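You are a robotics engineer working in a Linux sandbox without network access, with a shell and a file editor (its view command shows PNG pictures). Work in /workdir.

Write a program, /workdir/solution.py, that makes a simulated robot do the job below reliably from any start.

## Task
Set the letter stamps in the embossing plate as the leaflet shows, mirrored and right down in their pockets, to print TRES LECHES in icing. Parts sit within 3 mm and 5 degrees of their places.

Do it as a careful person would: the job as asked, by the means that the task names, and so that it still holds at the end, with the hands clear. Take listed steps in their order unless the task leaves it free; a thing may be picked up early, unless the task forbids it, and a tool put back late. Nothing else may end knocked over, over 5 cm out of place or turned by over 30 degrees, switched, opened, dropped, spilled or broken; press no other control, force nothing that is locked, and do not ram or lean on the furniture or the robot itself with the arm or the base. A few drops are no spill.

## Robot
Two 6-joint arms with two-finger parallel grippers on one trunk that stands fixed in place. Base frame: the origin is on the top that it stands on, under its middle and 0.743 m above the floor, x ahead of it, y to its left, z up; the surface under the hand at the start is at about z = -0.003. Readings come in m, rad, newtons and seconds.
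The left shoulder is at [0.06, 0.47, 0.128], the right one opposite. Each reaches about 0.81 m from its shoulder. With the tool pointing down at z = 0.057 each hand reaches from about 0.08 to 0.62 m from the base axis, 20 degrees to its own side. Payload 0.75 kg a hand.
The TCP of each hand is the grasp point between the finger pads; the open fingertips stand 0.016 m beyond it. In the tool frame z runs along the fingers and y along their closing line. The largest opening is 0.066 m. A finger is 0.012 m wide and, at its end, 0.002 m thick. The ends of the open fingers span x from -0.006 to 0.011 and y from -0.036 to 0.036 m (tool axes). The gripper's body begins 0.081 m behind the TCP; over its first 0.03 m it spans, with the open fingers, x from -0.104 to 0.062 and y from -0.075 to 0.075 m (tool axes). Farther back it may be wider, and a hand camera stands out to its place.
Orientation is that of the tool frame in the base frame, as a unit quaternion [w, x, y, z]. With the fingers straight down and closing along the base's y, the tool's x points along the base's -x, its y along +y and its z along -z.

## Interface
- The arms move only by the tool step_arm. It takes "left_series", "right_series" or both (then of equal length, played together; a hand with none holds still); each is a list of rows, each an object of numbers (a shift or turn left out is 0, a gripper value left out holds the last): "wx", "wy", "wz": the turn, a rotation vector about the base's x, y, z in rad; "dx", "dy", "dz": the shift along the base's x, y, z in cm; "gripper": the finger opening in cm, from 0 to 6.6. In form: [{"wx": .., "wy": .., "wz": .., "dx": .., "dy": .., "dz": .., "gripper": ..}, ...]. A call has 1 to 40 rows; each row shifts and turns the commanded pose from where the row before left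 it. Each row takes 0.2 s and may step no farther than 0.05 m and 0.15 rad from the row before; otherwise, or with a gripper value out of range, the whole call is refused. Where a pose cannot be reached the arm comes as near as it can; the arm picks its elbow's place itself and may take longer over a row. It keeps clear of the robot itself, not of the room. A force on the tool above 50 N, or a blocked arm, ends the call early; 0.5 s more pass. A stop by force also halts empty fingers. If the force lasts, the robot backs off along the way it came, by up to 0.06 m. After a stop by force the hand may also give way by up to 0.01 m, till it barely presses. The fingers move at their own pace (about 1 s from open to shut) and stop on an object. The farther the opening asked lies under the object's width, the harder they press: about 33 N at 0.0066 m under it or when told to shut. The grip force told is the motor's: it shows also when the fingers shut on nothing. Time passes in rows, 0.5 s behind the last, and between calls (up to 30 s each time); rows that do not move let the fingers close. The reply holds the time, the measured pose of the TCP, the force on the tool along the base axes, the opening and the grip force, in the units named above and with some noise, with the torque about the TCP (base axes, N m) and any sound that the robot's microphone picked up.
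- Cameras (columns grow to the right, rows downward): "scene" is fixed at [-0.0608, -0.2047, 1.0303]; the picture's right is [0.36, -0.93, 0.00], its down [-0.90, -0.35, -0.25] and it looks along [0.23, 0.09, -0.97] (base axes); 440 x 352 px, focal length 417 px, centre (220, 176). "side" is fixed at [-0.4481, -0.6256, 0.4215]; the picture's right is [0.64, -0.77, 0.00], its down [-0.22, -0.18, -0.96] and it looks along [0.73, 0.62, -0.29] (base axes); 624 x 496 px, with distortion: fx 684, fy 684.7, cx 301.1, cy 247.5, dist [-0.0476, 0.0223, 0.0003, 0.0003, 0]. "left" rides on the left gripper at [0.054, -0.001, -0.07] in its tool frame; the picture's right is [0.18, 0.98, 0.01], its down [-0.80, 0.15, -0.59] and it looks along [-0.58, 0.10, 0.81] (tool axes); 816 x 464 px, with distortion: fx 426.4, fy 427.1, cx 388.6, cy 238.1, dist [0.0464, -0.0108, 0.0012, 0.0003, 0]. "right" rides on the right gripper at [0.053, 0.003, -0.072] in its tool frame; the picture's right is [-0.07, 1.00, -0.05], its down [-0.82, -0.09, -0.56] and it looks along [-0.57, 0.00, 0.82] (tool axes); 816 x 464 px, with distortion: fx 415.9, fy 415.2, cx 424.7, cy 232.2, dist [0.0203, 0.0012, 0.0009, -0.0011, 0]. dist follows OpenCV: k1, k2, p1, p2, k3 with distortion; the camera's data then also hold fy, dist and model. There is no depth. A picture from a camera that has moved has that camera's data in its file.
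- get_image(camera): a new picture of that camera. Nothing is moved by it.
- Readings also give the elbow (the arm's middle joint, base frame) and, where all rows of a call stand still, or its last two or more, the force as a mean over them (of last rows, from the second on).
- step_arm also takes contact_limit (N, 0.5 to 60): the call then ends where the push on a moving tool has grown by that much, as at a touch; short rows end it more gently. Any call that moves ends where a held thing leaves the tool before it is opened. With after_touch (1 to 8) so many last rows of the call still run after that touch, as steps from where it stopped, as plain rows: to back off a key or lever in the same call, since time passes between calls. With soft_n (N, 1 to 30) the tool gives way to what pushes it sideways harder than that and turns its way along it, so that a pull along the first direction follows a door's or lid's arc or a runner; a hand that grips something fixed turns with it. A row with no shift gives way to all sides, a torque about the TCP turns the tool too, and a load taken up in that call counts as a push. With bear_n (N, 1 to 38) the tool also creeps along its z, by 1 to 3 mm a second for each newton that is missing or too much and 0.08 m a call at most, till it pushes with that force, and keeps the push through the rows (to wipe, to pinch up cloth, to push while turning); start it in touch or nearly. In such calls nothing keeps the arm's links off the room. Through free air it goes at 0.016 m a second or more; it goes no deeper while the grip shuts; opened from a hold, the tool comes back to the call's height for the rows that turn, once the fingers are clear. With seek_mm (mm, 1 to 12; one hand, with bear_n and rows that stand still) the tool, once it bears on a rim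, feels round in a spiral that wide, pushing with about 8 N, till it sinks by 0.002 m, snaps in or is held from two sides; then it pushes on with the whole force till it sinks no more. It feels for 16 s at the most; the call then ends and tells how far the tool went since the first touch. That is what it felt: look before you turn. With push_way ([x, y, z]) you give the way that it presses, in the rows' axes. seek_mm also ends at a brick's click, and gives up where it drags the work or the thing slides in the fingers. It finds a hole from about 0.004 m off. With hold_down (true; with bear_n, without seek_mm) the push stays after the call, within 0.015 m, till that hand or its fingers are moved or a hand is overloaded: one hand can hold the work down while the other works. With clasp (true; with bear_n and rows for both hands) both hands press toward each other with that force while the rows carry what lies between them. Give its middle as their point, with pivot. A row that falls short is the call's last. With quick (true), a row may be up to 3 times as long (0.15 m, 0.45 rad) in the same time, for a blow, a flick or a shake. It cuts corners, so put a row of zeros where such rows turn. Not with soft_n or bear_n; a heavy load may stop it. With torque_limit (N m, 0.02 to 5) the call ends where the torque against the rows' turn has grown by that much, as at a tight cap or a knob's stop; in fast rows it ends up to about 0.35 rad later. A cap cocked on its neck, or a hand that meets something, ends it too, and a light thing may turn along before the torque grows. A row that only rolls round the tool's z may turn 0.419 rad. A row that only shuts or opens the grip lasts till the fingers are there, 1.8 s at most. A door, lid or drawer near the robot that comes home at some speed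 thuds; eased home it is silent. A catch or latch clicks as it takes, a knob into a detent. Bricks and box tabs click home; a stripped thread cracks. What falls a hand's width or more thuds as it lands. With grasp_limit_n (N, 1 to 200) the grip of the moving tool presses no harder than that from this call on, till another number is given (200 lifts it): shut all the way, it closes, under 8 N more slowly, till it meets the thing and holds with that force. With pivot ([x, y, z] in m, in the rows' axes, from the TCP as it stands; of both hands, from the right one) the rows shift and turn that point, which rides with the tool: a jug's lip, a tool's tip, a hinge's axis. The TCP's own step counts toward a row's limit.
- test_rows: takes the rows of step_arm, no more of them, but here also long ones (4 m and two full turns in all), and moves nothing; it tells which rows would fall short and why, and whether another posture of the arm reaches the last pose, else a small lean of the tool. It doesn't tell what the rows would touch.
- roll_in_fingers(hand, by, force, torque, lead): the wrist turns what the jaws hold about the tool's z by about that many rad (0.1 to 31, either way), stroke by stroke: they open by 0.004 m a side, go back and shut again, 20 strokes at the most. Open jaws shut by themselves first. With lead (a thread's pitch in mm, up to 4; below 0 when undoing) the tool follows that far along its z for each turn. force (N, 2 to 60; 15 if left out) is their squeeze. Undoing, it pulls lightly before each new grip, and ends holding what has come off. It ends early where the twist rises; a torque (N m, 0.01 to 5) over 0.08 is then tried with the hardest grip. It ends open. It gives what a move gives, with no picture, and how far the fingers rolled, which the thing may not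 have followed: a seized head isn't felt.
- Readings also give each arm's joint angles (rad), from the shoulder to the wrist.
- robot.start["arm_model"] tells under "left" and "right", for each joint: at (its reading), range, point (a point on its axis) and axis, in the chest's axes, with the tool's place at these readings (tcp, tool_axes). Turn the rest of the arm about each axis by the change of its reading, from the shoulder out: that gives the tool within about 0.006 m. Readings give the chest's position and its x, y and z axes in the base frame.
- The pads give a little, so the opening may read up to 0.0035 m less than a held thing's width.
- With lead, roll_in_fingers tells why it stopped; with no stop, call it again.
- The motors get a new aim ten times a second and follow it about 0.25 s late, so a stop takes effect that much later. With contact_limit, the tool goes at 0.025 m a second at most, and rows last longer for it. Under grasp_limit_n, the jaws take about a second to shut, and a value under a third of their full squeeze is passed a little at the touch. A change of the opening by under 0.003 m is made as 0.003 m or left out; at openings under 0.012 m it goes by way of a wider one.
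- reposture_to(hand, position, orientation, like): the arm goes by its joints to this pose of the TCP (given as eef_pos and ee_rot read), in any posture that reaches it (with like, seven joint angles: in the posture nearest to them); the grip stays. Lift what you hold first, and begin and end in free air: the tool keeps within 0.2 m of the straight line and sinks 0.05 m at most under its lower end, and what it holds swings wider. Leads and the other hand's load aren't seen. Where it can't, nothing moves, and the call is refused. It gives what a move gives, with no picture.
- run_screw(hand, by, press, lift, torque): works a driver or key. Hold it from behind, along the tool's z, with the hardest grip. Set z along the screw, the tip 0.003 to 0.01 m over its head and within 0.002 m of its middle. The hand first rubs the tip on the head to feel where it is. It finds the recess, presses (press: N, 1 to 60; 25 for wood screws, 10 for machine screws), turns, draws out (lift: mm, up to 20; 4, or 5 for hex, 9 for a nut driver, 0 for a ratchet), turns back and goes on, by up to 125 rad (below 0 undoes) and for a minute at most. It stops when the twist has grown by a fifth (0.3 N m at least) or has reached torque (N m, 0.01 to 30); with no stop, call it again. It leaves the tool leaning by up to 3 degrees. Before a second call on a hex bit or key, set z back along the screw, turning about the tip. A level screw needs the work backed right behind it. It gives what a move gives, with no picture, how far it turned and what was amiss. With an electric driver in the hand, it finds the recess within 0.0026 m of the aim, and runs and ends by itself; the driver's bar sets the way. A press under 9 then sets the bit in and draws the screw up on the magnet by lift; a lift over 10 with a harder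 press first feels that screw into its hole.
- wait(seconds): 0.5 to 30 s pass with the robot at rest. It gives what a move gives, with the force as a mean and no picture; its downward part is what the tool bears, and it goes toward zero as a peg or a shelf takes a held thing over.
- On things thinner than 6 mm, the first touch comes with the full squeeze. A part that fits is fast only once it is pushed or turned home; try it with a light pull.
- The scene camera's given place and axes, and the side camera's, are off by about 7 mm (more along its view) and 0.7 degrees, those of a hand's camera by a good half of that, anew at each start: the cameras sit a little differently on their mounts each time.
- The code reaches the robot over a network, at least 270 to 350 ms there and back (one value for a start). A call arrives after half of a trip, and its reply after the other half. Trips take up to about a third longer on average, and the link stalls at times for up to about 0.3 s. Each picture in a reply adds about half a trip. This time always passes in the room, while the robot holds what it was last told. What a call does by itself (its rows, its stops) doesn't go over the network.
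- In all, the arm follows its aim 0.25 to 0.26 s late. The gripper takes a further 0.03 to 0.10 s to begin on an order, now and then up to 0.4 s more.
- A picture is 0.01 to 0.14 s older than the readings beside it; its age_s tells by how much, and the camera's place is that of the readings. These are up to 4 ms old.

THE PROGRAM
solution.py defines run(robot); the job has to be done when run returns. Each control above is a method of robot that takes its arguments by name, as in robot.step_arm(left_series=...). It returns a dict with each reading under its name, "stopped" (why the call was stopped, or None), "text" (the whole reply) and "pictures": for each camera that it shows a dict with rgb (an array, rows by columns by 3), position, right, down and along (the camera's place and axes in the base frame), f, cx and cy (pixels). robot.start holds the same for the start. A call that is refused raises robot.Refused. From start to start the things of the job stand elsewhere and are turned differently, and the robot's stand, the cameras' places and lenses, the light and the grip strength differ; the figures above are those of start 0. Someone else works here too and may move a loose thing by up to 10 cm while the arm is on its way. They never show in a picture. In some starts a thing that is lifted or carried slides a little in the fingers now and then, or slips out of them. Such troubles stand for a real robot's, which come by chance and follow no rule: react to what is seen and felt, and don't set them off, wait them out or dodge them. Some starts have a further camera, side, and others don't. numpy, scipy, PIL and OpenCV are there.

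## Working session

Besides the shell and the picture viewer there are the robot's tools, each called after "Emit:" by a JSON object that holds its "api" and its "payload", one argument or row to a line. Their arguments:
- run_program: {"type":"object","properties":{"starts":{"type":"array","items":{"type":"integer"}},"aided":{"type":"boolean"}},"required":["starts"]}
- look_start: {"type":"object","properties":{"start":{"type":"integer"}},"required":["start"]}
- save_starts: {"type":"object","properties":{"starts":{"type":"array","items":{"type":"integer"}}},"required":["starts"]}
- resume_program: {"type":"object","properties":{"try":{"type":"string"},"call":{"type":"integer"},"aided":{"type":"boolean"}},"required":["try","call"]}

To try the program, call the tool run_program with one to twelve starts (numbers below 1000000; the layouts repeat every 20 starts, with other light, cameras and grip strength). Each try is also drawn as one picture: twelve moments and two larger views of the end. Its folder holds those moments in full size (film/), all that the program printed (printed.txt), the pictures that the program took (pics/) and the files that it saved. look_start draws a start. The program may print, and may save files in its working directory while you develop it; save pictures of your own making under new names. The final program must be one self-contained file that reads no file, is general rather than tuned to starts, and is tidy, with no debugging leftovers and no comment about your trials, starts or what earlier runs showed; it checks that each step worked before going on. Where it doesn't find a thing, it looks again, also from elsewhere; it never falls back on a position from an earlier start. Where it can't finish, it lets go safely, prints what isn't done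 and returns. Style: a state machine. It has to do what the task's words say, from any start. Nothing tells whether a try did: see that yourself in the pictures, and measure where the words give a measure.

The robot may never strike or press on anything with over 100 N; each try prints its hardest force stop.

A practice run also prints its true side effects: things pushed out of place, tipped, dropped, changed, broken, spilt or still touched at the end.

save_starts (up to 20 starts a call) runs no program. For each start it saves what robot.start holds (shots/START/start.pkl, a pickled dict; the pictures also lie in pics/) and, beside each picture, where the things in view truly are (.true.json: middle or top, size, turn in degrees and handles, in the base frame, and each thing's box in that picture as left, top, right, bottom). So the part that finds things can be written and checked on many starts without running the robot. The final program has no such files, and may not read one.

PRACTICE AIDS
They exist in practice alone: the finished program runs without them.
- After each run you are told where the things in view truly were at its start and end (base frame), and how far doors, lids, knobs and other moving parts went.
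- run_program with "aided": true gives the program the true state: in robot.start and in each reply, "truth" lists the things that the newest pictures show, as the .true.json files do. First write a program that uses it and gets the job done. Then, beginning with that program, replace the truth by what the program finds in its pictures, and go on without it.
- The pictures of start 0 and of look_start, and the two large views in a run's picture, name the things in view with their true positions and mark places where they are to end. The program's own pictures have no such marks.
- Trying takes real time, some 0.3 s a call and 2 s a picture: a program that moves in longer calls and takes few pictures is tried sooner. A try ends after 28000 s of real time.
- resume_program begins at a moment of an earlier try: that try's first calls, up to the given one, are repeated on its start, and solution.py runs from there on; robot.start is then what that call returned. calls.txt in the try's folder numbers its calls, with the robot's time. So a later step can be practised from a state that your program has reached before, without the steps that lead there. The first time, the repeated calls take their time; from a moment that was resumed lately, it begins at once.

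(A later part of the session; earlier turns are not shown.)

```bash
cd /workdir && cat src/40_stamps.py; cat exp/dev.py; cat exp/drop.py; cat exp/rec.py
```

```text
# --------------------------------------------------------------- the stamps
# A stamp's frame: the origin amid its body, the mirrored letter on +z with its head toward +y.

STAMP_HALF = np.array([10, 12, 9]) * MM
STAMP_CORNERS = np.array(list(product((-1, 1), repeat=3))) * STAMP_HALF
STAMP_HULL = np.vstack([STAMP_CORNERS, STAMP_CORNERS[1::2] * [0.7, 0.8, 1.22]])
ROUNDING = 1.3 * MM
STROKE_RADIUS = 1.22 * MM
STROKE_HEIGHT = 9.8 * MM
DARK_LETTERS = "E"
SYMMETRIC_LETTERS = "SH"


def arc(x, y, rx, ry, start, end):
    return [(x + rx * np.cos(a), y + ry * np.sin(a)) for a in np.linspace(start, end, 16) * DEG]


STROKES = {
    "T": [[(-6.5, 8.25), (6.5, 8.25)], [(0, 8.25), (0, -8.25)]],
    "R": [[(5.7, 8.25), (5.7, -8.25)], [(5.7, 8.25)] + arc(0, 4.12, 5.65, 4.12, 90, 270) + [(5.7, 0)],
          [(0, 0), (-5.75, -8.25)]],
    "E": [[(5.7, 8.25), (5.7, -8.25)], [(5.7, 8.2), (-5.7, 8.2)], [(5.7, 0), (-3.4, 0)], [(5.7, -8.2), (-5.7, -8.2)]],
    "S": [arc(0, 4.1, 5.6, 4.1, 155, -55) + arc(0, -4.1, 5.6, 4.1, 125, 335)],
    "L": [[(5, 8.25), (5, -8.25)], [(5, -8.25), (-5.7, -8.25)]],
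    "C": [arc(-0.4, 0, 6.35, 8.2, 135, -135)],
    "H": [[(5.7, 8.25), (5.7, -8.25)], [(-5.7, 8.25), (-5.7, -8.25)], [(5.7, 0), (-5.7, 0)]],
    "A": [[(0, 8.25), (6.3, -8.25)], [(0, 8.25), (-6.3, -8.25)], [(4.2, -2.8), (-4.2, -2.8)]],
    "P": [[(5.7, 8.25), (5.7, -8.25)], [(5.7, 8.25)] + arc(0, 3.7, 5.7, 4.55, 90, 270) + [(5.7, -0.85)]],
}


def stroke_edges(letter):
    """Both sides of a letter's round strokes, as points on their axes."""
    lines = []
    for stroke in STROKES[letter]:
        corners = np.c_[np.array(stroke) * MM, np.full(len(stroke), STROKE_HEIGHT)]
        run = np.r_[0, np.cumsum(length(np.diff(corners, axis=0)))]
        fine = np.linspace(0, run[-1], int(run[-1] / (0.25 * MM)))
        lines.append(np.stack([np.interp(fine, run, column) for column in corners.T], 1))
    everywhere, parts = np.vstack(lines), []
    for line, side in product(lines, (1, -1)):
        points, along = line[4:-3:7], unit(np.gradient(line, axis=0))[4:-3:7]
        across, ones = side * np.cross(along, Z), np.ones(len(points))
        bare = length((points + 1.9 * MM * across)[:, None] - everywhere).min(1) > 1.75 * MM
        parts.append(select(Edges(points, along, across, ones if letter in DARK_LETTERS else -ones, 0.6 * ones), bare))
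    return join(parts)


def body_edges():
    """The body's twelve rounded edges, as points on their axes; 'across' is the sum of their faces' normals."""
    core = STAMP_HALF - ROUNDING
    outs = [np.array(out, float) for out in product((-1, 0, 1), repeat=3) if out.count(0) == 1]
    return join([edge((out - (out == 0)) * core, (out + (out == 0)) * core, 11, out, inset=0.02) for out in outs])


LETTER_EDGES = {letter: stroke_edges(letter) for letter in STROKES}
BODY_EDGES = body_edges()


def limb(edges, eye):
    """From the axis of a round edge toward where it is seen in profile."""
    sideways = unit(np.cross(edges.along, eye - edges.points))
    return sideways * np.sign((sideways * edges.across).sum(1))[:, None]


def stamp_outline(letter, sunk):
    """The outline of a stamp; of one that may be sunk in a pocket, only that of its upper half."""
    def outline(eye):
        faces = (BODY_EDGES.across * eye > STAMP_HALF).sum(1)
        inner = (faces == 2)[:, None]
        out = np.where(inner, unit(BODY_EDGES.across), limb(BODY_EDGES, eye))
        body = select(BODY_EDGES._replace(points=BODY_EDGES.points + ROUNDING * out, across=out,
                                          weight=np.where(faces == 2, 0.15, 1.0)),
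                      (faces > 0) & ~(sunk & (BODY_EDGES.points[:, 2] < 0)))
        if unit(eye - STAMP_HALF * Z)[2] < 0.3:
            return body
        strokes = LETTER_EDGES[letter]
        out = limb(strokes, eye)
        return join([body, strokes._replace(points=strokes.points + STROKE_RADIUS * out, across=out)])
    return outline


def spun(tilts, step):
    """Each of the tilted orientations at every heading."""
    return [turn(yaw * Z) @ tilt for tilt in tilts for yaw in np.arange(0, 360, step) * DEG]


LOOSELY = np.r_[[8 * DEG] * 3, [5 * MM] * 3]
QUARTER_TURNS = Rotation.create_group("O").as_matrix()
UPRIGHT = spun([np.eye(3)], 6)
TUMBLED = spun([turn(tilt * np.array([np.cos(way), np.sin(way), 0]))
                for tilt in np.arange(15, 181, 15) * DEG
                for way in np.linspace(0, 2 * np.pi, max(4 * round(6 * np.sin(tilt)), 1), endpoint=False)], 12)


def likely_stamp_poses(view, outline, centre, rotations, radius, count):
    """The poses near a point at which the stamp's edges best match the directions of the picture's edges."""
    scale, directions = view.scale_at(centre), 12
    half = int((radius + 22 * MM) * scale)
    corner = np.round(view.project(centre)) - half
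    window = np.stack(np.meshgrid(*[np.arange(2 * half + 1)] * 2), -1) + corner
    free = sample(view.free, window)
    spread = np.ones((2 * max(int(0.7 * MM * scale), 1) + 1,) * 2)
    maps = np.zeros((3 * directions,) + free.shape, np.float32)
    stroke_polarity = outline(Z).polarity[-1]
    for index in range(len(maps)):
        angle = index * np.pi / directions
        contrast = view.contrast(window, np.array([np.cos(angle), np.sin(angle)], np.float32),
                                 stroke_polarity * (index < 2 * directions))
        clarity = cv2.dilate(np.clip((contrast - 1.5) / 5, 0, 1), spread)
        maps[index] = (cv2.GaussianBlur(clarity, (0, 0), 0.5 * MM * scale) - 0.4) * free
    steps = np.round(np.arange(-radius, radius + MM / 2, MM) * scale).astype(int)
    shifts = np.array(list(product(steps, steps)))
    found = []
    for rotation in rotations:
        pose = make_pose(rotation, centre)
        edges = select(outline(carry(inverse(pose), view.eye)), slice(None, None, 2))
        _, pixels, normals = view.trace(pose, edges)
        way = np.round(np.arctan2(normals[:, 1], normals[:, 0]) * directions / np.pi).astype(int)
        layer = np.where(edges.polarity == 0, 2 * directions + way % directions, way % (2 * directions))
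        flat = layer * free.size + np.round(pixels - corner).astype(int) @ [1, len(free)]
        merit = edges.weight @ maps.take(flat[:, None] + shifts @ [1, len(free)], mode="clip")
        found.append((merit.max(), rotation, shifts[merit.argmax()]))
    found.sort(key=lambda entry: -entry[0])
    distance = length(centre - view.eye)
    return [make_pose(rotation, view.eye + distance * view.ray(view.project(centre) + shift))
            for _, rotation, shift in found[:count]]


def shows_letter(fit):
    strokes = fit.edges.polarity != 0
    return (fit.seen & strokes).sum() >= max(12, 0.5 * strokes.sum()) and share_found(fit, strokes) > 0.65


def convincing(fit):
    profile = fit.edges.weight == 1
    return (fit.seen & profile).sum() >= 20 and share_found(fit, profile) > 0.55 and share_found(fit) > 0.68


def fit_stamp(view, outline, guess, spread):
    spans = np.maximum(np.array([2.2, 1.6, 1.1, 0.75]) * MM * view.scale_at(guess[:3, 3]), 2)
    return fit_edges(view, guess, outline, spans, spread)


def best_stamp_fit(view, outline, centre, rotations, count):
    guesses = likely_stamp_poses(view, outline, centre, rotations, 9 * MM, count)
    return max((fit_stamp(view, outline, guess, LOOSELY) for guess in guesses), key=evidence)


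def find_stamp(view, letters, centre, sunk=False):
    """The letter and the fit of the stamp that lies near a point, whichever way up, or None."""
    fits = [(letter, best_stamp_fit(view, stamp_outline(letter, sunk), centre, UPRIGHT, 6)) for letter in letters]
    letter, fit = max(fits, key=lambda entry: evidence(entry[1]))
    if not (shows_letter(fit) and share_found(fit) > 0.85):
        fits += [(letter, best_stamp_fit(view, stamp_outline(letter, False), centre, TUMBLED, 40))
                 for letter in letters]
        letter, fit = max(fits, key=lambda entry: evidence(entry[1]) + 5 * shows_letter(entry[1]))
    if angle_between(upmost(fit.pose), Z) < 12 * DEG:
        fit = fit_stamp(view, stamp_outline(letter, sunk and fit.pose[2, 2] > 0.9),
                        levelled(fit.pose, upmost(fit.pose)), LOOSELY * [0.08, 0.08, 1, 1, 1, 1])
    return (letter, fit) if convincing(fit) else None


def nearest_alike(pose, other, rotations):
    """The pose with its axes renamed by one of the rotations, so that they lie nearest to the other's."""
    return max((pose @ make_pose(rotation) for rotation in rotations),
               key=lambda renamed: np.trace(renamed[:3, :3].T @ other[:3, :3]))


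def symmetries(letter):
    return [np.eye(3), turn(np.pi * Z)] if letter in SYMMETRIC_LETTERS else [np.eye(3)]


def letter_up(pose):
    return upmost(pose) @ pose[:3, 2] > 0.5


def face_marks(view, pose):
    """The outward direction of each face that the picture shows, with 1 if it bears a mark and -1 if it is blank."""
    square, marks = ground_grid([-6.5 * MM] * 2, [7 * MM] * 2, MM, 0)[..., :2], []
    for face, direction in zip(face_directions(np.eye(4)), face_directions(pose)):
        points = carry(pose, face * STAMP_HALF + square @ np.eye(3)[face == 0])
        if angle_between(view.eye - points.mean((0, 1)), direction) < 73 * DEG and view.sees(points).all():
            shade = np.log(sample(view.image, view.project(points)) + 25)
            marks.append((direction, np.sign(length(shade - cv2.GaussianBlur(shade, (0, 0), 2)).mean() - 0.075)))
    return marks


def with_letter_guessed(pose, marks):
    """The pose with its axes renamed so that the letter is on a marked face, or else on one that wasn't seen."""
    def likelihood(renamed):
        seen = sum(mark for direction, mark in marks if direction @ renamed[:3, 2] > 0.8)
        return seen + np.abs(np.diag(renamed[:3, :3].T @ pose[:3, :3])) @ [0, 0.3, 0.05] + 0.1 * renamed[2, 2]

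    return max((pose @ make_pose(rotation) for rotation in QUARTER_TURNS), key=likelihood)


def find_held_stamp(view, letter, hold):
    """The pose of a stamp that may have slid or swung between the pads, or None; all in the tool's frame."""
    def merit(fit):
        slip = step_between(hold, fit.pose)
        return evidence(fit) - length(slip[:3]) / (1.5 * DEG) - length(slip[3:]) / (2 * MM)

    outline = stamp_outline(letter, False)
    firmly = np.array([0.5 * DEG, 0.4 * DEG, 0.5 * DEG, MM, 0.4 * MM, MM])
    rotations = [turn(swing * Y) @ hold[:3, :3] for swing in np.arange(-32, 33, 4) * DEG]
    fits = [fit_stamp(view, outline, guess, firmly * [1, 5, 1, 2, 2, 2])
            for guess in likely_stamp_poses(view, outline, hold[:3, 3], rotations, 9 * MM, 9)]
    fit = max([fit_stamp(view, outline, hold, firmly)] + fits, key=merit)
    return fit.pose if convincing(fit) else None


import traceback
OUT=[]
def say(*a): OUT.append(' '.join(str(x) for x in a))
def mm(x): return '('+' '.join(f'{v/MM:.1f}' for v in np.ravel(x))+')'
def dg(x): return '('+' '.join(f'{v/DEG:.1f}' for v in np.ravel(x))+')'
def sp(s): return dg(s[:3])+mm(s[3:])
def desc(p): return f'{mm(p[:3,3])} yaw {heading(p[:3,0])/DEG:.0f} tilt {angle_between(p[:3,2],Z)/DEG:.0f}'
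def _wrap(name):
    f=getattr(Job,name)
    def g(self):
        t0=time.process_time();i0=len(LOG);ex=''
        try: nxt=f(self)
        except Setback as e: say(f'[{i0}-{len(LOG)-1}]',name,'SETBACK',e);raise
        try:
            if name in('calibrate','survey'): ex=desc(self.bench.plate)+' '+' '.join(''.join(f'{k}{v:.1f}' for k,v in s.votes.items())+mm(s.centre[:2]) for s in self.bench.stamps)+f' spots {len(self.bench.spots)}'
            if name=='prepare': ex=desc(self.bench.leaflet.face)+mm(self.bench.leaflet.half_width)
            if name in('locate','examine') and self.stamp: ex=f'{self.letter} {desc(self.stamp.pose)} read {self.stamp.read}'
            if name=='decide': p=self.plan;ex=f'{p.grasp.arm.name} cost {p.cost:.1f}/{p.grasp.cost:.1f} final {p.final} w {gripped_width(p.grasp.hold)/MM:.0f} open {p.grasp.opening/MM:.0f} pitch {angle_between(p.grasp.hold[:3,2],-Z)/DEG:.0f} to {desc(p.target)}'
            if name in('grasp','aim'): ex='hold '+sp(step_between(self.plan.grasp.hold,self.hold))+f' w {self.arm.opening}'
            if name=='insert': ex=str(len(TR))+' '+dg(step_between(self.plan.target,self.arm.pose@self.hold)[:3])+' '+' '.join(TR)
            if name=='aim': ex+=' miss '+sp(step_between(self.plan.target,self.arm.pose@self.hold))
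            if name=='release': ex='plate '+desc(self.bench.plate)
        except Exception as e: ex='?'
        if name not in('choose','carry_over'): say(f'[{i0}-{len(LOG)-1}]',name,ex,f'cpu {time.process_time()-t0:.0f}','->',nxt and nxt.__name__)
        del TR[:]
        return nxt
    g.__name__=name;setattr(Job,name,g)
for _n in 'prepare calibrate survey choose locate examine decide grasp carry_over put_down aim insert try_again release proofread recover finish give_up'.split(): _wrap(_n)
TR=[];JOB=[]
_mv=Arm.move
def _move(self,poses,pace=ROW_SHIFT):
    _mv(self,poses,pace);j=JOB[0]
    tag(goal=poses[-1],pose=self.pose,lead=self.command-self.joints)
    if 'short' in self.readings['text']: say('   SHORT',[l for l in self.readings['text'].split('\n') if 'short' in l])
    if j.hold is not None and j.plan.final: TR.append(mm(j.miss(j.plan.target)))
Arm.move=_move
_pl=Arm.play
def _play(self,rows):
    try: _pl(self,rows)
    finally:
        x=[l for l in self.readings['text'].split('\n') if not l.startswith(('left','right','chest','time'))]
        if x: say('   TEXT',len(LOG)-1,x)
Arm.play=_play
_vw=Arm.view
def _view(self,shot):
    v=_vw(self,shot);j=JOB[0]
    if LOG[-1][0]=='get_image' and self.white is not None and 'cam' not in LOG[-1][1] and np.allclose(LOG[-1][2]['pictures'].get(self.name,{}).get('position',0),shot.picture['position']):
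        tag(cam=v.pose,tool=v.pose@inverse(self.calibration.mount),opening=self.opening,white=self.white,bench=pickle.dumps({k:x for k,x in j.bench.__dict__.items() if k in('plate','table','filled')}),hold=j.hold,pocket=j.pocket,at=j.stamp and j.stamp.pose,armpose=self.pose)
    return v
Arm.view=_view
_cf=Arm.can_follow
def _can(self,poses):
    ok=_cf(self,poses)
    if not ok: say('   TEST',len(LOG)-1,LOG[-1][2]['text'][:200])
    return ok
Arm.can_follow=_can
_is=Bench.is_seated
def _seated(self,view,pocket):
    global fit_stamp
    keep=fit_stamp;got=[]
    fit_stamp=lambda *a:(got.append(keep(*a)),got[-1])[1]
    try: ok=_is(self,view,pocket)
    finally: fit_stamp=keep
    f=got[-1];say('   seat',len(LOG)-1,pocket,LETTERS[pocket],ok,sp(step_between(self.seat(pocket),f.pose)),f'{share_found(f):.2f} {share_found(f,f.edges.polarity!=0):.2f}');return ok
Bench.is_seated=_seated
def run(robot):
    r=Rec(robot)
    try: JOB.append(Job(r));JOB[0].run()
    except Exception: say(traceback.format_exc());raise
    finally: r.save();open('trace.txt','w').write('\n'.join(OUT)+'\n')

_ch=Job.check_hold;_N=Counter()
_WHEN={1:1,3:2,5:3,6:1,7:2,8:4}
def _check(self):
    _N[self.pocket]+=1
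    if _WHEN.get(self.pocket)==_N[self.pocket]:
        say('   DROP',len(LOG),self.letter,desc(self.arm.pose@self.hold));self.arm.grip(40*MM);self.arm.grip(0)
    _ch(self)
Job.check_hold=_check
import pickle, time
LOG=[]
class Rec:
    def __init__(s,robot):
        s.r=robot; s.start=robot.start; s.Refused=robot.Refused
        LOG.append(('start',{},s.pack(robot.start)))
    def pack(s,r):
        r=dict(r)
        if 'pictures' in r: r['pictures']={k:dict(p,rgb=cv2.imencode('.png',np.asarray(p['rgb']))[1].tobytes()) for k,p in r['pictures'].items()}
        return r
    def __getattr__(s,n):
        def f(**k):
            r=getattr(s.r,n)(**k); LOG.append((n,k,s.pack(r)))
            return r
        return f
    def save(s): pickle.dump(LOG,open("log.pkl","wb"))
def tag(**k): LOG[-1][1].update(k)
```

```bash
cd /workdir && ls -la runs/013_start56 | head; grep -v '^   seat.*True\|^   TEST\|^   TEXT' runs/013_start56/trace.txt | cut -c1-230 | head -120
```

```text
total 1548
drwxr-xr-x  2 agent agent    4096 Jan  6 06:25 .
drwxr-xr-x 47 agent agent    4096 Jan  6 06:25 ..
-rw-r--r--  1 agent agent   44231 Jan  1  1970 calls.txt
-rw-r--r--  1 agent agent 1354568 Jan  1  1970 film.png
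-rw-r--r--  1 agent agent     131 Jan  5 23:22 printed.txt
-rw-r--r--  1 agent agent   91723 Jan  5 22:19 solution.py
-rw-r--r--  1 agent agent   75223 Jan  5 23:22 trace.txt
[3-5] prepare (491.3 -154.0 0.0) yaw -91 tilt 62(198.0) cpu 2 -> calibrate
[6-95] calibrate (341.0 -88.9 12.4) yaw -89 tilt 0 E2.2L0.3P0.3(317.8 289.7) E2.2P0.3(242.0 -348.5) H2.4(345.5 202.0) R2.3(254.0 185.5) P2.2(285.5 134.5) S2.1(441.5 163.0) E2.0(368.8 -363.5) L1.9(173.8 313.0) T1.8(314.0 -335.0) C1
[96-99] locate T (317.0 -334.5 8.6) yaw -81 tilt 0 read True cpu 1 -> decide
[100-101] decide right cost 0.0/0.0 final True w 24 open 38 pitch 0 to (369.4 -129.1 14.4) yaw -89 tilt 0 cpu 0 -> grasp
[102-114] grasp hold (-0.1 0.0 0.1)(0.5 0.0 -1.0) w 0.0228 cpu 0 -> carry_over
[119-126] aim hold (-0.2 0.3 0.6)(0.6 0.5 -0.9) w 0.0228 miss (-0.3 0.4 0.2)(-1.6 -0.7 12.1) cpu 1 -> insert
[127-135] insert 9 (-0.1 0.3 0.1) (-1.3 -0.6 10.5) (-1.0 -0.3 9.2) (-0.8 -0.1 8.4) (-0.4 0.4 6.9) (-0.2 0.7 6.9) (0.2 -0.6 5.4) (0.0 -0.6 3.9) (0.3 -0.3 1.4) (0.6 0.1 -0.1) cpu 0 -> release
[136-140] release plate (341.0 -88.6 12.4) yaw -89 tilt 0 cpu 0 -> choose
[141-148] locate R (258.7 186.3 7.7) yaw -132 tilt 0 read True cpu 1 -> decide
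[149-150] decide left cost 5.0/1.5 final True w 24 open 38 pitch 30 to (369.2 -101.7 14.3) yaw -89 tilt 0 cpu 0 -> grasp
[151-163] grasp hold (0.4 -0.0 -0.2)(-0.6 -0.0 -0.4) w 0.0229 cpu 0 -> carry_over
   DROP 166 R (257.9 185.2 62.8) yaw -132 tilt 1
[164-167] carry_over SETBACK stamp R slipped out of the fingers
[168-167] recover  cpu 0 -> choose
[168-233] survey (340.3 -89.0 12.3) yaw -89 tilt 0 E2.2L0.4P0.3(317.0 289.7) R2.8(177.5 178.0) H2.4(345.5 202.0) S2.1(441.5 163.0) P2.1(287.0 134.5) C1.9(299.8 -413.0) E1.7P0.3(242.0 -349.3) L1.9(173.8 313.7) S1.7(401.8 -292.3) E1
[234-239] locate R (178.2 180.9 1.8) yaw 146 tilt 180 read False cpu 3 -> examine
[240-255] examine R (177.7 181.1 2.7) yaw 146 tilt 180 read False cpu 10 -> decide
[256-257] decide left cost 49.0/1.4 final False w 24 open 38 pitch 150 to (260.0 40.0 5.8) yaw 30 tilt 110 cpu 101 -> grasp
[258-263] grasp SETBACK stamp R did not lie as it had been seen
[264-265] recover  cpu 0 -> choose
[266-269] locate R (178.1 180.9 1.6) yaw -34 tilt 180 read False cpu 2 -> examine
[270-285] examine R (178.0 180.9 2.2) yaw 146 tilt 180 read False cpu 9 -> decide
[286-287] decide left cost 49.0/1.4 final False w 24 open 38 pitch 150 to (260.0 40.0 5.8) yaw -150 tilt 110 cpu 97 -> grasp
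[288-300] grasp hold (0.1 -0.0 0.3)(-0.2 0.0 0.9) w 0.0228 cpu 2 -> carry_over
[305-314] put_down  cpu 0 -> choose
[315-320] locate R (261.8 39.1 2.0) yaw 156 tilt 90 read False cpu 2 -> examine
[321-328] examine R (261.8 39.7 2.4) yaw -23 tilt 90 read True cpu 5 -> decide
[329-330] decide left cost 12.1/1.5 final False w 24 open 38 pitch 60 to (240.0 0.0 5.2) yaw -150 tilt 20 cpu 14 -> grasp
[331-343] grasp hold (-0.1 0.1 -0.3)(2.1 0.0 -2.1) w 0.0228 cpu 3 -> carry_over
[348-357] put_down  cpu 0 -> choose
[358-363] locate R (242.8 -0.8 1.0) yaw -149 tilt 0 read True cpu 0 -> decide
[364-369] decide right cost 0.0/0.0 final True w 24 open 38 pitch 0 to (368.4 -102.1 14.1) yaw -89 tilt 0 cpu 0 -> decide
[370-375] decide right cost 0.0/0.0 final True w 24 open 38 pitch 0 to (368.4 -102.1 14.1) yaw -89 tilt 0 cpu 0 -> decide
[376-381] decide right cost 0.4/0.2 final True w 24 open 38 pitch 10 to (368.4 -102.1 14.1) yaw -89 tilt 0 cpu 1 -> decide
[382-387] decide right cost 0.4/0.2 final True w 24 open 38 pitch 10 to (368.4 -102.1 14.1) yaw -89 tilt 0 cpu 1 -> decide
[388-393] decide right cost 0.5/0.2 final True w 24 open 38 pitch 10 to (368.4 -102.1 14.1) yaw -89 tilt 0 cpu 1 -> decide
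[394-399] decide right cost 0.6/0.3 final True w 24 open 38 pitch 10 to (368.4 -102.1 14.1) yaw -89 tilt 0 cpu 1 -> decide
[400-401] decide right cost 1.6/0.6 final True w 24 open 38 pitch 20 to (368.4 -102.1 14.1) yaw -89 tilt 0 cpu 0 -> decide
[402-407] decide right cost 1.6/0.6 final True w 24 open 38 pitch 20 to (368.4 -102.1 14.1) yaw -89 tilt 0 cpu 1 -> decide
[408-412] decide right cost 3.3/2.1 final True w 24 open 38 pitch 20 to (368.4 -102.1 14.1) yaw -89 tilt 0 cpu 0 -> decide
[413-414] decide right cost 3.6/1.4 final True w 24 open 38 pitch 30 to (368.4 -102.1 14.1) yaw -89 tilt 0 cpu 0 -> decide
[415-420] decide right cost 3.6/1.4 final True w 24 open 38 pitch 30 to (368.4 -102.1 14.1) yaw -89 tilt 0 cpu 1 -> decide
[421-422] decide right cost 4.0/2.5 final True w 24 open 38 pitch 20 to (368.4 -102.1 14.1) yaw -89 tilt 0 cpu 0 -> decide
[423-424] decide left cost 5.0/1.4 final True w 24 open 38 pitch 30 to (368.4 -102.1 14.1) yaw -89 tilt 0 cpu 0 -> grasp
[425-437] grasp hold (0.1 0.1 -0.2)(-0.5 0.0 -1.2) w 0.0229 cpu 0 -> carry_over
[442-449] aim hold (0.1 -0.1 0.0)(-0.4 0.4 -1.4) w 0.0228 miss (-0.0 -0.1 -0.0)(-0.7 -0.2 15.0) cpu 1 -> insert
[450-457] insert 8 (-0.2 -0.1 -0.1) (-1.1 0.7 12.4) (-0.9 0.1 12.4) (-0.7 -0.0 8.9) (-0.2 0.1 6.1) (-0.1 0.3 5.6) (-0.1 0.6 4.5) (-0.1 0.3 2.4) (-0.2 0.5 0.9) cpu 0 -> release
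[458-462] release plate (339.3 -89.1 12.0) yaw -89 tilt 0 cpu 0 -> choose
[463-470] locate E (242.4 -348.9 10.0) yaw 159 tilt 0 read True cpu 1 -> decide
[471-472] decide right cost 0.2/0.2 final True w 24 open 38 pitch 0 to (367.0 -75.1 14.1) yaw -89 tilt 0 cpu 0 -> grasp
[473-485] grasp hold (-0.1 0.2 -0.2)(-0.2 0.0 0.5) w 0.0228 cpu 0 -> carry_over
[490-497] aim hold (0.1 0.2 0.3)(-0.4 0.3 0.1) w 0.0228 miss (0.1 -0.3 -0.2)(0.6 0.9 16.3) cpu 1 -> insert
[498-507] insert 10 (-0.0 -0.2 -0.1) (0.9 1.8 15.3) (1.3 2.1 13.1) (1.3 2.3 11.5) (-0.4 -0.2 8.1) (-0.2 0.1 8.1) (-0.5 0.2 5.8) (0.2 0.6 5.0) (-0.1 0.4 1.8) (-0.3 -0.2 0.0) (0.1 0.4 0.1) cpu 0 -> release
[508-512] release plate (339.8 -88.6 12.5) yaw -89 tilt 0 cpu 0 -> choose
[513-518] locate S (404.8 -292.9 8.1) yaw -172 tilt 0 read True cpu 0 -> decide
[519-520] decide right cost 0.0/0.0 final True w 24 open 38 pitch 0 to (367.3 -47.8 14.6) yaw -89 tilt 0 cpu 0 -> grasp
[521-533] grasp hold (-0.0 0.2 -0.1)(0.7 0.0 -0.4) w 0.0228 cpu 0 -> carry_over
   DROP 538 S (371.0 -45.4 71.7) yaw -89 tilt 2
[534-539] carry_over SETBACK stamp S slipped out of the fingers
[540-539] recover  cpu 0 -> choose
[540-607] survey (340.0 -88.6 12.4) yaw -89 tilt 0 S3.0(366.4 -48.4) H2.4(345.5 202.0) S2.4(441.5 163.0) E2.2(317.0 292.0) P2.2(285.5 134.5) C1.9(299.8 -413.0) L1.9(173.8 313.7) E1.7(369.5 -366.5) A1.0(246.5 -267.5) L0.5(269.0 278
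   seat 611 3 S False (0.7 -0.1 -0.9)(0.1 -0.1 -2.1) 0.29 0.06
[608-611] locate S (370.3 -48.1 18.8) yaw -89 tilt 107 read False cpu 2 -> examine
[612-619] examine S (368.7 -49.0 18.9) yaw -90 tilt 91 read True cpu 5 -> decide
[620-621] decide right cost 61.2/50.4 final False w 20 open 27 pitch 60 to (240.0 -50.0 5.9) yaw 60 tilt 20 cpu 5 -> grasp
[622-633] grasp SETBACK the fingers did not get down beside stamp S
[634-635] recover  cpu 0 -> choose
   seat 641 3 S False (0.6 -0.1 -1.6)(0.0 -0.1 -2.1) 0.30 0.05
[636-641] locate S (371.0 -44.0 17.3) yaw -90 tilt 95 read False cpu 3 -> examine
[642-653] examine S (370.4 -45.1 21.6) yaw -92 tilt 89 read True cpu 7 -> decide
[654-655] decide right cost 45.6/35.8 final False w 20 open 27 pitch 50 to (240.0 -50.0 5.9) yaw 180 tilt 20 cpu 4 -> grasp
[656-667] grasp SETBACK the fingers did not get down beside stamp S
[668-669] recover  cpu 0 -> choose
[670-675] locate S (381.5 -34.7 15.9) yaw 93 tilt 151 read False cpu 4 -> examine
[676-679] examine S (380.5 -37.0 20.9) yaw -89 tilt 90 read True cpu 8 -> decide
[680-681] decide right cost 32.7/22.9 final False w 20 open 27 pitch 50 to (240.0 -50.0 5.9) yaw 60 tilt 20 cpu 6 -> grasp
[682-693] grasp SETBACK the fingers did not get down beside stamp S
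[694-695] recover  cpu 0 -> choose
   seat 699 3 S False (-0.6 -0.5 -3.6)(-0.2 0.1 -0.5) 0.27 0.02
[696-699] locate S (381.0 -36.4 20.0) yaw -96 tilt 84 read False cpu 3 -> examine
[700-707] examine S (383.0 -36.8 20.1) yaw -96 tilt 89 read True cpu 5 -> decide
[708-709] decide right cost 45.3/35.4 final False w 20 open 27 pitch 50 to (450.0 -100.0 5.9) yaw 150 tilt 20 cpu 3 -> grasp
[710-722] grasp hold (0.4 -0.1 0.1)(-1.3 -0.0 2.2) w 0.019 cpu 3 -> carry_over
[727-736] put_down  cpu 0 -> choose
[737-742] locate S (452.8 -99.4 1.9) yaw -32 tilt 0 read True cpu 0 -> decide
[743-744] decide right cost 0.5/0.2 final True w 24 open 38 pitch 10 to (383.2 -37.1 15.2) yaw 90 tilt 0 cpu 0 -> grasp
[745-757] grasp hold (-0.1 0.0 -0.0)(0.4 -0.0 0.8) w 0.0228 cpu 0 -> carry_over
[762-769] aim hold (-0.2 -0.3 0.2)(0.5 0.4 -0.5) w 0.0228 miss (0.3 -0.2 -0.4)(2.1 0.4 14.6) cpu 1 -> insert
[770-787] insert 18 (0.6 0.3 -0.2) (2.1 0.6 12.9) (2.2 0.6 10.1) (0.7 1.4 9.5) (-0.7 -0.6 6.7) (-1.1 -0.8 7.0) (-0.3 -0.8 7.0) (-0.3 -0.8 6.9) (-0.3 -0.8 6.9) (0.6 1.0 7.4) (0.6 1.1 7.4) (-0.0 -0.0 6.2) (-0.0 -0.0 6.2) (-0.0 -0.0 
[788-792] release plate (356.8 -78.1 12.4) yaw -89 tilt 0 cpu 0 -> choose
[793-800] locate L (170.5 318.0 -0.7) yaw 127 tilt 0 read True cpu 1 -> decide
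[801-802] decide left cost 9.6/3.8 final True w 24 open 38 pitch 30 to (329.7 -145.9 14.3) yaw -89 tilt 0 cpu 0 -> grasp
[803-815] grasp hold (0.0 -0.1 0.1)(0.2 0.0 -0.9) w 0.0228 cpu 0 -> carry_over
[820-827] aim hold (-0.2 -5.1 0.2)(1.0 -0.2 -5.1) w 0.0228 miss (-0.3 0.1 0.2)(1.7 -0.5 24.7) cpu 1 -> insert
[828-837] insert 10 (-1.3 -0.5 0.2) (1.7 -0.6 24.5) (1.7 -0.1 22.6) (1.8 -0.5 22.7) (1.1 0.4 19.5) (1.6 -0.5 19.8) (1.5 0.2 17.7) (1.7 -0.2 17.9) (1.6 -0.1 16.7) (1.8 -0.4 15.5) (2.0 -1.0 13.9) cpu 0 -> try_again
[838-837] try_again  cpu 0 -> carry_over
[842-849] aim hold (-0.4 -2.0 0.3)(-0.0 0.4 -1.8) w 0.0228 miss (-0.5 -0.1 -0.1)(-1.4 -1.5 16.7) cpu 1 -> insert
[850-865] insert 16 (-0.2 -1.1 0.2) (-1.4 -0.7 14.3) (-1.1 -0.9 13.2) (-1.4 -0.8 8.1) (-1.2 -0.7 7.9) (-1.3 -0.7 8.0) (-1.2 -0.7 8.0) (-1.1 -0.7 8.0) (-1.0 -0.7 7.9) (0.9 0.6 7.2) (0.9 0.6 7.2) (0.4 0.7 5.2) (0.6 0.3 4.8) (0.6 0.3
[866-870] release plate (355.7 -79.2 12.2) yaw -89 tilt 1 cpu 0 -> choose
[871-878] locate E (369.1 -363.6 9.8) yaw 77 tilt 0 read True cpu 1 -> decide
[879-880] decide right cost 0.0/0.0 final True w 24 open 38 pitch 0 to (328.5 -120.2 14.0) yaw -89 tilt 1 cpu 0 -> grasp
[881-893] grasp hold (-0.1 0.1 -0.0)(0.6 0.0 0.7) w 0.0228 cpu 0 -> carry_over
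   DROP 899 E (332.2 -120.8 66.8) yaw -89 tilt 3
[898-900] aim SETBACK stamp E slipped out of the fingers
[901-900] recover  cpu 0 -> choose
[901-968] survey (356.5 -78.7 12.4) yaw -89 tilt 0 E3.0(330.8 -119.3) H2.4(345.5 202.0) P2.4(287.0 136.0) S2.3(441.5 163.0) E2.2(317.0 291.2) C1.9(299.0 -413.0) A1.0(246.5 -269.0) L0.7(277.3 277.7) L0.5(342.5 280.0) L0.3(419.0 275
   seat 972 5 E False (0.9 0.3 -6.4)(0.1 -0.1 -3.8) 0.26 0.02
[969-972] locate E (329.2 -119.9 17.9) yaw -69 tilt 84 read False cpu 7 -> examine
[973-980] examine E (331.0 -119.6 18.2) yaw 98 tilt 88 read True cpu 11 -> decide
[981-982] decide right cost 60.9/50.3 final False w 24 open 31 pitch 60 to (260.0 -110.0 6.0) yaw -0 tilt 28 cpu 3 -> grasp
[983-994] grasp SETBACK stopped in row 3 (right hand): the force on the tool passed its limit at 50 N (the readings are from after the stop); the commanded pose is now the measured one
[995-996] recover  cpu 0 -> choose
   seat 1002 5 E False (0.9 -0.6 -6.0)(-0.1 -0.0 -3.6) 0.26 0.05
[997-1002] locate E (334.3 -116.3 19.9) yaw 174 tilt 148 read False cpu 7 -> examine
[1003-1006] examine E (333.3 -116.9 19.1) yaw 99 tilt 87 read True cpu 6 -> decide
[1007-1008] decide right cost 55.8/46.6 final False w 24 open 31 pitch 50 to (260.0 -110.0 5.2) yaw -0 tilt 20 cpu 2 -> grasp
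[1009-1020] grasp SETBACK the fingers did not get down beside stamp E
[1021-1022] recover  cpu 0 -> choose
   seat 1028 5 E False (0.8 -1.0 -6.7)(0.0 -0.1 -3.8) 0.29 0.06
[1023-1028] locate E (343.6 -105.1 17.1) yaw -47 tilt 73 read False cpu 7 -> examine
```

```bash
cd /workdir && cat v/lib.py v/sum.py v/ed2.py; cat v/t12.py; cat src/25_fingers.py; sed -n 1,30p src/30_plate.py; df -h /workdir | tail -1
```

```text
import sys,glob;sys.path.insert(0,'/workdir/v')
from mont import *
import time
for _f in sorted(glob.glob('/workdir/src/*.py')): exec(compile(open(_f).read(),_f,'exec'))
np.set_printoptions(linewidth=200,suppress=True)
def campose(p): return make_pose(Rotation.from_matrix(np.array([p['right'],p['down'],p['along']]).T).as_matrix(),p['position'])
def toolpose(r,h):
    q=r[h+'_ee_rot'];return make_pose(Rotation.from_quat([*q[1:],q[0]]).as_matrix(),r[h+'_eef_pos'])
def shots(run):
    L=load(run);last=L[0][2]
    for i,l in enumerate(L):
        if 'left_eef_pos' in l[2]: last=l[2]
        if l[0]=='get_image' and l[1]['camera'] in('left','right'): yield i,l[1]['camera'],l[1].get('tag'),pic(l),last,l[2].get('truth')
def draw(view,fit,zoom=1,box=None):
    im=cv2.resize(np.clip(view.image,0,255).astype(np.uint8)[:,:,::-1],None,fx=zoom,fy=zoom,interpolation=cv2.INTER_CUBIC)
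    if fit is None: return im
    for u,s,k in zip(view.project(carry(fit.pose,fit.edges.points)),fit.support,fit.seen):
        if k: cv2.circle(im,tuple(np.round((u+.5)*zoom-.5).astype(int)),1,(0,255,0) if s>.5 else (255,0,255),-1)
    if box: im=cv2.getRectSubPix(im,(box,box),tuple(np.round(view.project(fit.pose[:3,3])*zoom)))
    return im
STARTS5=[0,1,4,6,7,8,13,14,16,17]
_s0=pickle.load(open('/workdir/shots/0/start.pkl','rb'))
KIN={h:Kinematics(_s0['arm_model'][h],np.array([0,0,.128])) for h in('left','right')}
def cviews(st,want):
    V=pickle.load(open('/workdir/v/views.pkl','rb'))
    for i,h,t,p,r,tr in shots(f'5_{st}'):
        if (t if isinstance(t,str) else t[0]) not in want: continue
        off,M,N,P=V[st,h];T=KIN[h].forward(KIN[h].joints(campose(p)@inverse(N))+off)
        v=View(p,T@M);v.free=v.without([carry(T,b) for b in finger_bodies(r[h+'_width'])]);v.tag=t;v.plate=P;v.truth=tr;v.i=i;v.h=h;v.rgb=p['rgb']
        yield v
def logview(L,i):
    k=L[i][1];v=View(pic(L[i]),k['cam']);v.free=v.without([carry(k['tool'],b) for b in finger_bodies(k['opening'])]);v.k=k;v.b=pickle.loads(k['bench']);return v
def logbench(v):
    b=Bench([]);b.__dict__.update(v.b);return b
from tr import truth
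class Fake:
    def __init__(s,L): s.L=L;s.start=L[0][2];s.i=0
    def get_image(s,camera):
        s.i+=1;return {'pictures':{camera:pic(s.L[s.i])}}
def replay_survey(run):
    import os,re
    c=f'/workdir/v/cache_{run}.pkl';L=load(run);f=Fake(L);j=Job(f)
    a,_,b=run.partition('_');end=int(re.search(r'-(\d+)\] calibrate',open(f'/workdir/runs/{int(a):03d}_start{b}/trace.txt').read())[1])
    S=[];sights=[]
    for arm in j.arms:
        sh=[]
        for i in range(3,end+1):
            if L[i][0]=='get_image' and L[i][1]['camera']==arm.name: f.i=i-1;sh.append(arm.shot())
        S.append(sh)
    if os.path.exists(c):
        plate,cs=pickle.load(open(c,'rb'))
        for arm,(o,m) in zip(j.arms,cs): arm.calibration.offsets,arm.calibration.mount=o,m
    else:
        for arm,sh in zip(j.arms,S):
            j.arm=arm;arm.find_mount(sh[:7]);sights+=[x for s in sh[6:2:-1]+sh[7:] for x in j.sight_plate(s)]
        plate=calibrate([a.calibration for a in j.arms],sights,j.bench.plate)
        pickle.dump((plate,[(a.calibration.offsets,a.calibration.mount) for a in j.arms]),open(c,'wb'))
    j.bench.plate,j.bench.table=plate,plate[2,3]-PLATE_HEIGHT
    sc=[pic(l) for l in L[:12] if l[0]=='get_image' and l[1]['camera']=='scene'][0];j.scene=View(sc,camera_pose(sc))
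    return j,[[arm.view(s) for s in sh[:7]] for arm,sh in zip(j.arms,S)]
import sys,glob,re
from collections import Counter
for d in sorted(glob.glob(f'/workdir/runs/{int(sys.argv[1]):03d}_*')):
    T=open(d+'/trace.txt').read().split('\n')
    ins=[l.split()[2]+('!' if 'try_again' in l else '') for l in T if '] insert' in l and 'SETBACK' not in l]
    sb=Counter(re.sub(r'^\[\S+\] ','',l)[:70] for l in T if 'SETBACK' in l)
    first={}
    for l in T:
        if 'SETBACK' in l: first.setdefault(re.sub(r'^\[\S+\] ','',l)[:70],l.split()[0])
    print(d.split('start')[-1],'ins',' '.join(ins),'| putdowns',sum('] put_down' in l for l in T),'aim-again',sum('] aim' in l and 'try_again' in l for l in T),'notseated',[l.split()[1]+l.split()[3] for l in T if ' False ' in l and 'seat' in l],'lost',[l.split()[0] for l in T if '] locate' in l and '-> choose' in l],'surveys',sum('] survey' in l for l in T),'text',sum('TEXT' in l or 'SHORT' in l for l in T),'test',sum('TEST' in l for l in T),[(first[k],k,n) for k,n in sb.items()])
def rep(f,a,b,n=1):
    p='/workdir/src/'+f;s=open(p).read();assert s.count(a)>=1 and (n==0 or s.count(a)==n),(f,a,s.count(a));open(p,'w').write(s.replace(a,b))
def cut(f,a,b,new):
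    p='/workdir/src/'+f;s=open(p).read();i=s.index(a);j=s.index(b,i) if b else len(s);open(p,'w').write(s[:i]+new+s[j:])
exec(open('/workdir/v/lib.py').read())
j,V=replay_survey('10_40');b=j.bench
for arm,vs in zip(j.arms,V): arm.white=plate_white(vs,b.plate)
views=[(v,a.white) for a,vs in zip(j.arms,V) for v in vs]
b.place_leaflet(j.scene,[v for v,_ in views]);b.take_stock(views)
L=load('10_40');marks=[]
def desc(p): return f'{np.round(p[:3,3]*1000)} z {np.round(p[:3,2],2)} y {np.round(p[:3,1],2)}'
for i in (827,831,835):
    v=logview(L,i);s=b.study(v,v.k['white'],np.array([.312,-.32,.01]))[0];marks+=face_marks(v,s.pose)
    print(i,[(np.round(d,1).tolist(),m) for d,m in marks],desc(with_letter_guessed(s.pose,marks)))
s.pose=with_letter_guessed(s.pose,marks)
ob=b.obstacles(but=s);en=finishes(j.arms,b.seats(8),ob);sp=b.free_spots(s.centre,but=s);print(np.round(sp[:,:2]*1000).tolist())
P0=s.pose
for name,P in [('true',P0)]+[(f'yaw{k}',stepped(P0,np.r_[0,0,k*DEG,0,0,0])) for k in(90,180,270)]+[('down',make_pose(turn(np.pi*X),P0[:3,3]))]:
    print(name,desc(P))
    for n in range(5):
        t=time.time();p=plan_move(j.arms,P,sp,en,ob)
        if not p.grasp: print('  none');break
        print('  ',p.grasp.arm.name,round(p.cost,1),round(p.grasp.cost,1),'pitch',round(angle_between(p.grasp.hold[:3,2],-Z)/DEG),p.final,desc(p.target),f'{time.time()-t:.0f}s')
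        if p.final: break
        P=levelled(p.target,upmost(p.target))
# -------------------------------------------------------------- the fingers
# In the tool's frame.

FULL_OPENING = 66 * MM
FINGERTIPS = np.array([3.5, 0, 16]) * MM


def on_finger(points, side, opening):
    """Points given in mm, y outward from a finger's pad, in the tool's frame."""
    return (np.array(points) * MM + opening / 2 * Y) * [1, side, 1]


def finger_outline(opening):
    parts = []
    for side in (1, -1):
        front, back, back_root, front_root = on_finger(
            [(9.3, 0, 16), (-1.4, 0, 16), (-6.3, 0, -14), (15.8, 11.3, -14)], side, opening)
        parts += [edge(front, back, 10, -side * Y, 1), edge(back, back_root, 14, -X, 1),
                  edge(front, front_root, 14, X + Z, 1)]
    return join(parts)


def finger_bodies(opening):
    blade = [(9.3, 0, 16), (-1.4, 0, 16), (-13.1, 0, -55), (24.7, 0, -55), (24.7, 27, -55), (-13.1, 27, -55)]
    root = [(x, y, z) for x in (-10, 18) for y, z in ((10, -28), (29, -30), (40, -42), (40, -55), (10, -55))]
    return [on_finger(body, side, opening) for body in (blade, root) for side in (1, -1)]


def locate_camera(picture, mount, opening):
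    """The camera's true pose on the tool, from where it sees the fingers, and how sure that is."""
    outline = finger_outline(opening)
    fit = fit_edges(View(picture, mount), np.eye(4), lambda eye: outline, (50, 50, 30, 12, 6, 3, 2),
                    np.r_[[0.4 * DEG] * 3, [4 * MM] * 3])
    return inverse(fit.pose) @ mount, share_found(fit)


# ---------------------------------------------------------------- the plate
# Its frame: the origin amid the top face, x to the reader's right, y away from the reader.

WORDS = ("TRES", "LECHES")
PLATE_HALF = np.array([98, 60]) * MM
PLATE_HEIGHT = 19 * MM
POCKET_HALF = np.array([10.4, 12.4]) * MM
POCKET_DEPTH = 7 * MM
POCKET_PITCH = 27 * MM
ROW_OFFSETS = (28 * MM, -28 * MM)

# In the leaflet's order: each word is set from right to left.
LETTERS = "".join(WORDS)
POCKETS = np.array([[((len(word) - 1) / 2 - place) * POCKET_PITCH, row, 0]
                    for word, row in zip(WORDS, ROW_OFFSETS) for place in range(len(word))])
SIDES = ((X, Y), (-X, Y), (Y, X), (-Y, X))


def rectangle(centre, half, spacing, **looks):
    half = np.r_[half, 0]
    return join([edge(centre + (out - along) * half, centre + (out + along) * half,
                      int(2 * along @ half / spacing), out, **looks) for out, along in SIDES])


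PLATE_BORDER = rectangle(np.zeros(3), PLATE_HALF, 4 * MM, weight=0.5, inset=0.03)
POCKET_RIMS = join([rectangle(centre, POCKET_HALF, 3 * MM, polarity=1) for centre in POCKETS])


def plate_outline(eye):
    return join([PLATE_BORDER, POCKET_RIMS])
/dev/vda        252G  2.1G   80G   3% /
```

```bash
cd /workdir && grep -v '^   seat.*True\|^   TEST\|^   TEXT' runs/013_start56/trace.txt | cut -c1-170 | sed -n 120,190p; cat runs/013_start56/printed.txt; ls v/*.pkl runs/*/log.pkl 2>/dev/null
```

```text
[1023-1028] locate E (343.6 -105.1 17.1) yaw -47 tilt 73 read False cpu 7 -> examine
[1029-1036] examine E (344.7 -105.8 18.4) yaw 100 tilt 87 read True cpu 13 -> decide
[1037-1038] decide right cost 57.6/46.9 final False w 24 open 31 pitch 60 to (260.0 -100.0 6.0) yaw -0 tilt 28 cpu 3 -> grasp
[1039-1050] grasp SETBACK stopped in row 7 (right hand): the force on the tool passed its limit at 50 N (the readings are from after the stop); the commanded pose is now 
[1051-1052] recover  cpu 0 -> choose
   seat 1056 5 E False (0.9 -0.6 -6.6)(-0.1 -0.0 -4.5) 0.28 0.03
[1053-1056] locate E (351.3 -100.5 20.2) yaw 172 tilt 150 read False cpu 8 -> examine
[1057-1060] examine E (350.7 -100.2 19.1) yaw 99 tilt 87 read True cpu 6 -> decide
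[1061-1062] decide right cost 56.6/47.2 final False w 24 open 31 pitch 50 to (260.0 -110.0 5.2) yaw -0 tilt 20 cpu 2 -> grasp
[1063-1074] grasp SETBACK the fingers did not get down beside stamp E
[1075-1076] recover  cpu 0 -> choose
[1077-1080] locate E (359.2 -93.0 19.4) yaw 109 tilt 97 read False cpu 8 -> examine
[1081-1096] examine E (361.5 -92.2 18.1) yaw 96 tilt 88 read True cpu 45 -> decide
[1097-1098] decide right cost 58.3/47.8 final False w 24 open 31 pitch 60 to (260.0 -110.0 5.2) yaw -60 tilt 20 cpu 3 -> grasp
[1099-1110] grasp SETBACK the fingers did not get down beside stamp E
[1111-1112] recover  cpu 0 -> choose
[1113-1116] locate E (371.6 -86.9 18.6) yaw 113 tilt 97 read False cpu 8 -> examine
[1117-1132] examine E (373.3 -86.5 18.3) yaw 98 tilt 88 read True cpu 43 -> decide
[1133-1134] decide right cost 56.2/45.6 final False w 24 open 31 pitch 60 to (260.0 -110.0 5.2) yaw 0 tilt 20 cpu 3 -> grasp
[1135-1140] grasp SETBACK stamp E did not lie as it had been seen
[1141-1142] recover  cpu 0 -> choose
[1143-1146] locate E (373.5 -85.9 18.1) yaw -110 tilt 100 read False cpu 8 -> examine
[1147-1154] examine E (373.2 -86.9 18.3) yaw 99 tilt 88 read True cpu 15 -> decide
[1155-1156] decide right cost 59.0/48.1 final False w 24 open 31 pitch 60 to (260.0 -110.0 6.0) yaw 0 tilt 28 cpu 5 -> grasp
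[1157-1168] grasp SETBACK the fingers did not get down beside stamp E
[1169-1170] recover  cpu 0 -> choose
[1171-1176] locate E (378.9 -79.4 11.7) yaw 78 tilt 155 read False cpu 7 -> examine
[1177-1192] examine E (377.2 -82.4 18.8) yaw 98 tilt 88 read True cpu 54 -> decide
[1193-1194] decide right cost 51.6/42.1 final False w 24 open 31 pitch 50 to (260.0 -110.0 5.2) yaw -60 tilt 20 cpu 3 -> grasp
[1195-1206] grasp SETBACK the fingers did not get down beside stamp E
[1207-1208] recover  cpu 0 -> choose
[1209-1212] locate E (376.7 -82.0 19.6) yaw 104 tilt 85 read True cpu 15 -> choose
[1213-1218] locate E (315.9 293.0 9.0) yaw 51 tilt 0 read True cpu 1 -> decide
[1219-1220] decide left cost 4.2/1.5 final True w 24 open 38 pitch 30 to (350.9 -100.5 14.5) yaw -90 tilt 0 cpu 0 -> grasp
[1221-1233] grasp hold (-0.1 -0.1 0.1)(0.8 0.0 0.9) w 0.0228 cpu 0 -> carry_over
[1238-1239] aim hold (-0.2 8.3 0.3)(1.2 0.4 0.9) w 0.0228 miss (-7.9 -0.7 -2.7)(-34.8 -26.8 54.7) cpu 1 -> try_again
[1240-1239] try_again  cpu 0 -> carry_over
[1242-1249] aim hold (0.6 5.0 0.2)(1.0 0.1 0.8) w 0.0228 miss (1.8 -0.0 0.3)(3.0 -2.0 26.7) cpu 1 -> try_again
[1250-1249] try_again  cpu 0 -> carry_over
[1254-1261] aim hold (0.9 7.3 0.4)(1.3 0.2 1.0) w 0.0228 miss (-0.7 -0.4 0.1)(3.7 -2.2 26.9) cpu 1 -> try_again
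[1262-1261] try_again SETBACK stamp E could not be lined up with its pocket
[1262-1263] recover  cpu 0 -> carry_over
[1268-1276] put_down  cpu 0 -> choose
[1277-1284] locate E (261.1 -51.1 3.5) yaw -119 tilt 0 read True cpu 1 -> decide
[1285-1286] decide right cost 0.0/0.0 final True w 24 open 38 pitch 0 to (390.4 -74.0 13.6) yaw -86 tilt 1 cpu 0 -> grasp
[1287-1299] grasp hold (-0.1 0.3 -0.2)(0.7 -0.0 1.6) w 0.0228 cpu 0 -> carry_over
[1304-1311] aim hold (-0.3 0.2 0.4)(0.3 0.1 1.7) w 0.0228 miss (1.2 -1.2 -0.1)(0.3 5.7 26.5) cpu 3 -> try_again
[1312-1311] try_again  cpu 0 -> carry_over
[1318-1325] aim hold (-0.2 0.3 0.3)(0.3 0.2 1.8) w 0.0228 miss (1.8 -1.1 0.2)(-0.3 6.7 26.6) cpu 3 -> try_again
[1326-1325] try_again  cpu 0 -> carry_over
[1332-1339] aim hold (-0.2 0.1 0.4)(0.1 0.2 1.9) w 0.0228 miss (1.3 -1.0 0.1)(0.7 5.8 26.6) cpu 2 -> try_again
[1340-1339] try_again SETBACK stamp E could not be lined up with its pocket
[1340-1341] recover  cpu 0 -> carry_over
[1346-1354] put_down  cpu 0 -> choose
[1355-1360] locate E (259.7 -50.4 3.2) yaw -0 tilt 1 read True cpu 1 -> decide
[1361-1362] decide right cost 0.0/0.0 final True w 24 open 38 pitch 0 to (391.1 -72.9 13.9) yaw -85 tilt 0 cpu 0 -> grasp
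[1363-1375] grasp hold (0.2 0.2 -0.2)(1.9 0.0 1.3) w 0.0228 cpu 0 -> carry_over
[1380-1387] aim hold (-0.4 -0.8 0.2)(1.2 0.6 1.7) w 0.0228 miss (1.5 -0.8 0.6)(0.9 4.2 26.1) cpu 3 -> try_again
[1388-1387] try_again  cpu 0 -> carry_over
[1394-1401] aim hold (-0.4 -0.1 0.4)(1.2 0.4 1.6) w 0.0228 miss (1.7 -0.6 0.5)(0.2 6.5 26.4) cpu 3 -> try_again
[1402-1401] try_again  cpu 0 -> carry_over
[1408-1415] aim hold (-0.5 -0.1 0.3)(1.3 0.5 1.7) w 0.0228 miss (1.0 -1.0 0.0)(0.3 4.4 26.3) cpu 3 -> try_again
[1416-1415] try_again SETBACK stamp E could not be lined up with its pocket
[1416-1417] recover  cpu 1 -> carry_over
[1422-1430] put_down  cpu 0 -> choose
[1431-1436] locate E (261.2 -47.4 3.5) yaw -0 tilt 1 read True cpu 1 -> decide
[1437-1438] decide right cost 1.6/0.6 final True w 24 open 38 pitch 20 to (391.5 -72.4 13.9) yaw -86 tilt 0 cpu 0 -> grasp
[1439-1451] grasp hold (-0.1 -0.2 -0.1)(-0.6 0.0 -0.6) w 0.0228 cpu 0 -> carry_over
[1456-1463] aim hold (-0.2 -0.8 0.9)(-0.8 0.6 -1.6) w 0.0228 miss (1.6 -0.6 -0.9)(1.2 6.3 26.8) cpu 1 -> try_again
[1464-1463] try_again  cpu 0 -> carry_over
[1470-1477] aim hold (-0.1 -0.7 1.1)(-0.6 0.5 -1.4) w 0.0228 miss (1.5 -0.5 -0.7)(1.6 6.6 26.9) cpu 1 -> try_again
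Not done: stamp E did not lie as it had been seen. Not set: E (pocket 6), C (pocket 7), H (pocket 8), E (pocket 9), S (pocket 10).
runs/005_start0/log.pkl
runs/005_start1/log.pkl
runs/005_start13/log.pkl
runs/005_start14/log.pkl
runs/005_start16/log.pkl
runs/005_start17/log.pkl
runs/005_start4/log.pkl
runs/005_start6/log.pkl
runs/005_start7/log.pkl
runs/005_start8/log.pkl
runs/006_start4/log.pkl
runs/007_start4/log.pkl
runs/009_start40/log.pkl
runs/009_start54/log.pkl
runs/012_start41/log.pkl
v/bound.pkl
v/cache_10_40.pkl
v/cache_8_1.pkl
v/cache_8_4.pkl
v/cache_9_40.pkl
v/cache_9_46.pkl
v/cache_9_47.pkl
v/cache_9_48.pkl
v/cache_9_53.pkl
v/cache_9_54.pkl
v/cache_9_56.pkl
v/cache_9_57.pkl
v/cal.pkl
v/ims0.pkl
v/ims1.pkl
v/lf.pkl
v/views.pkl
```

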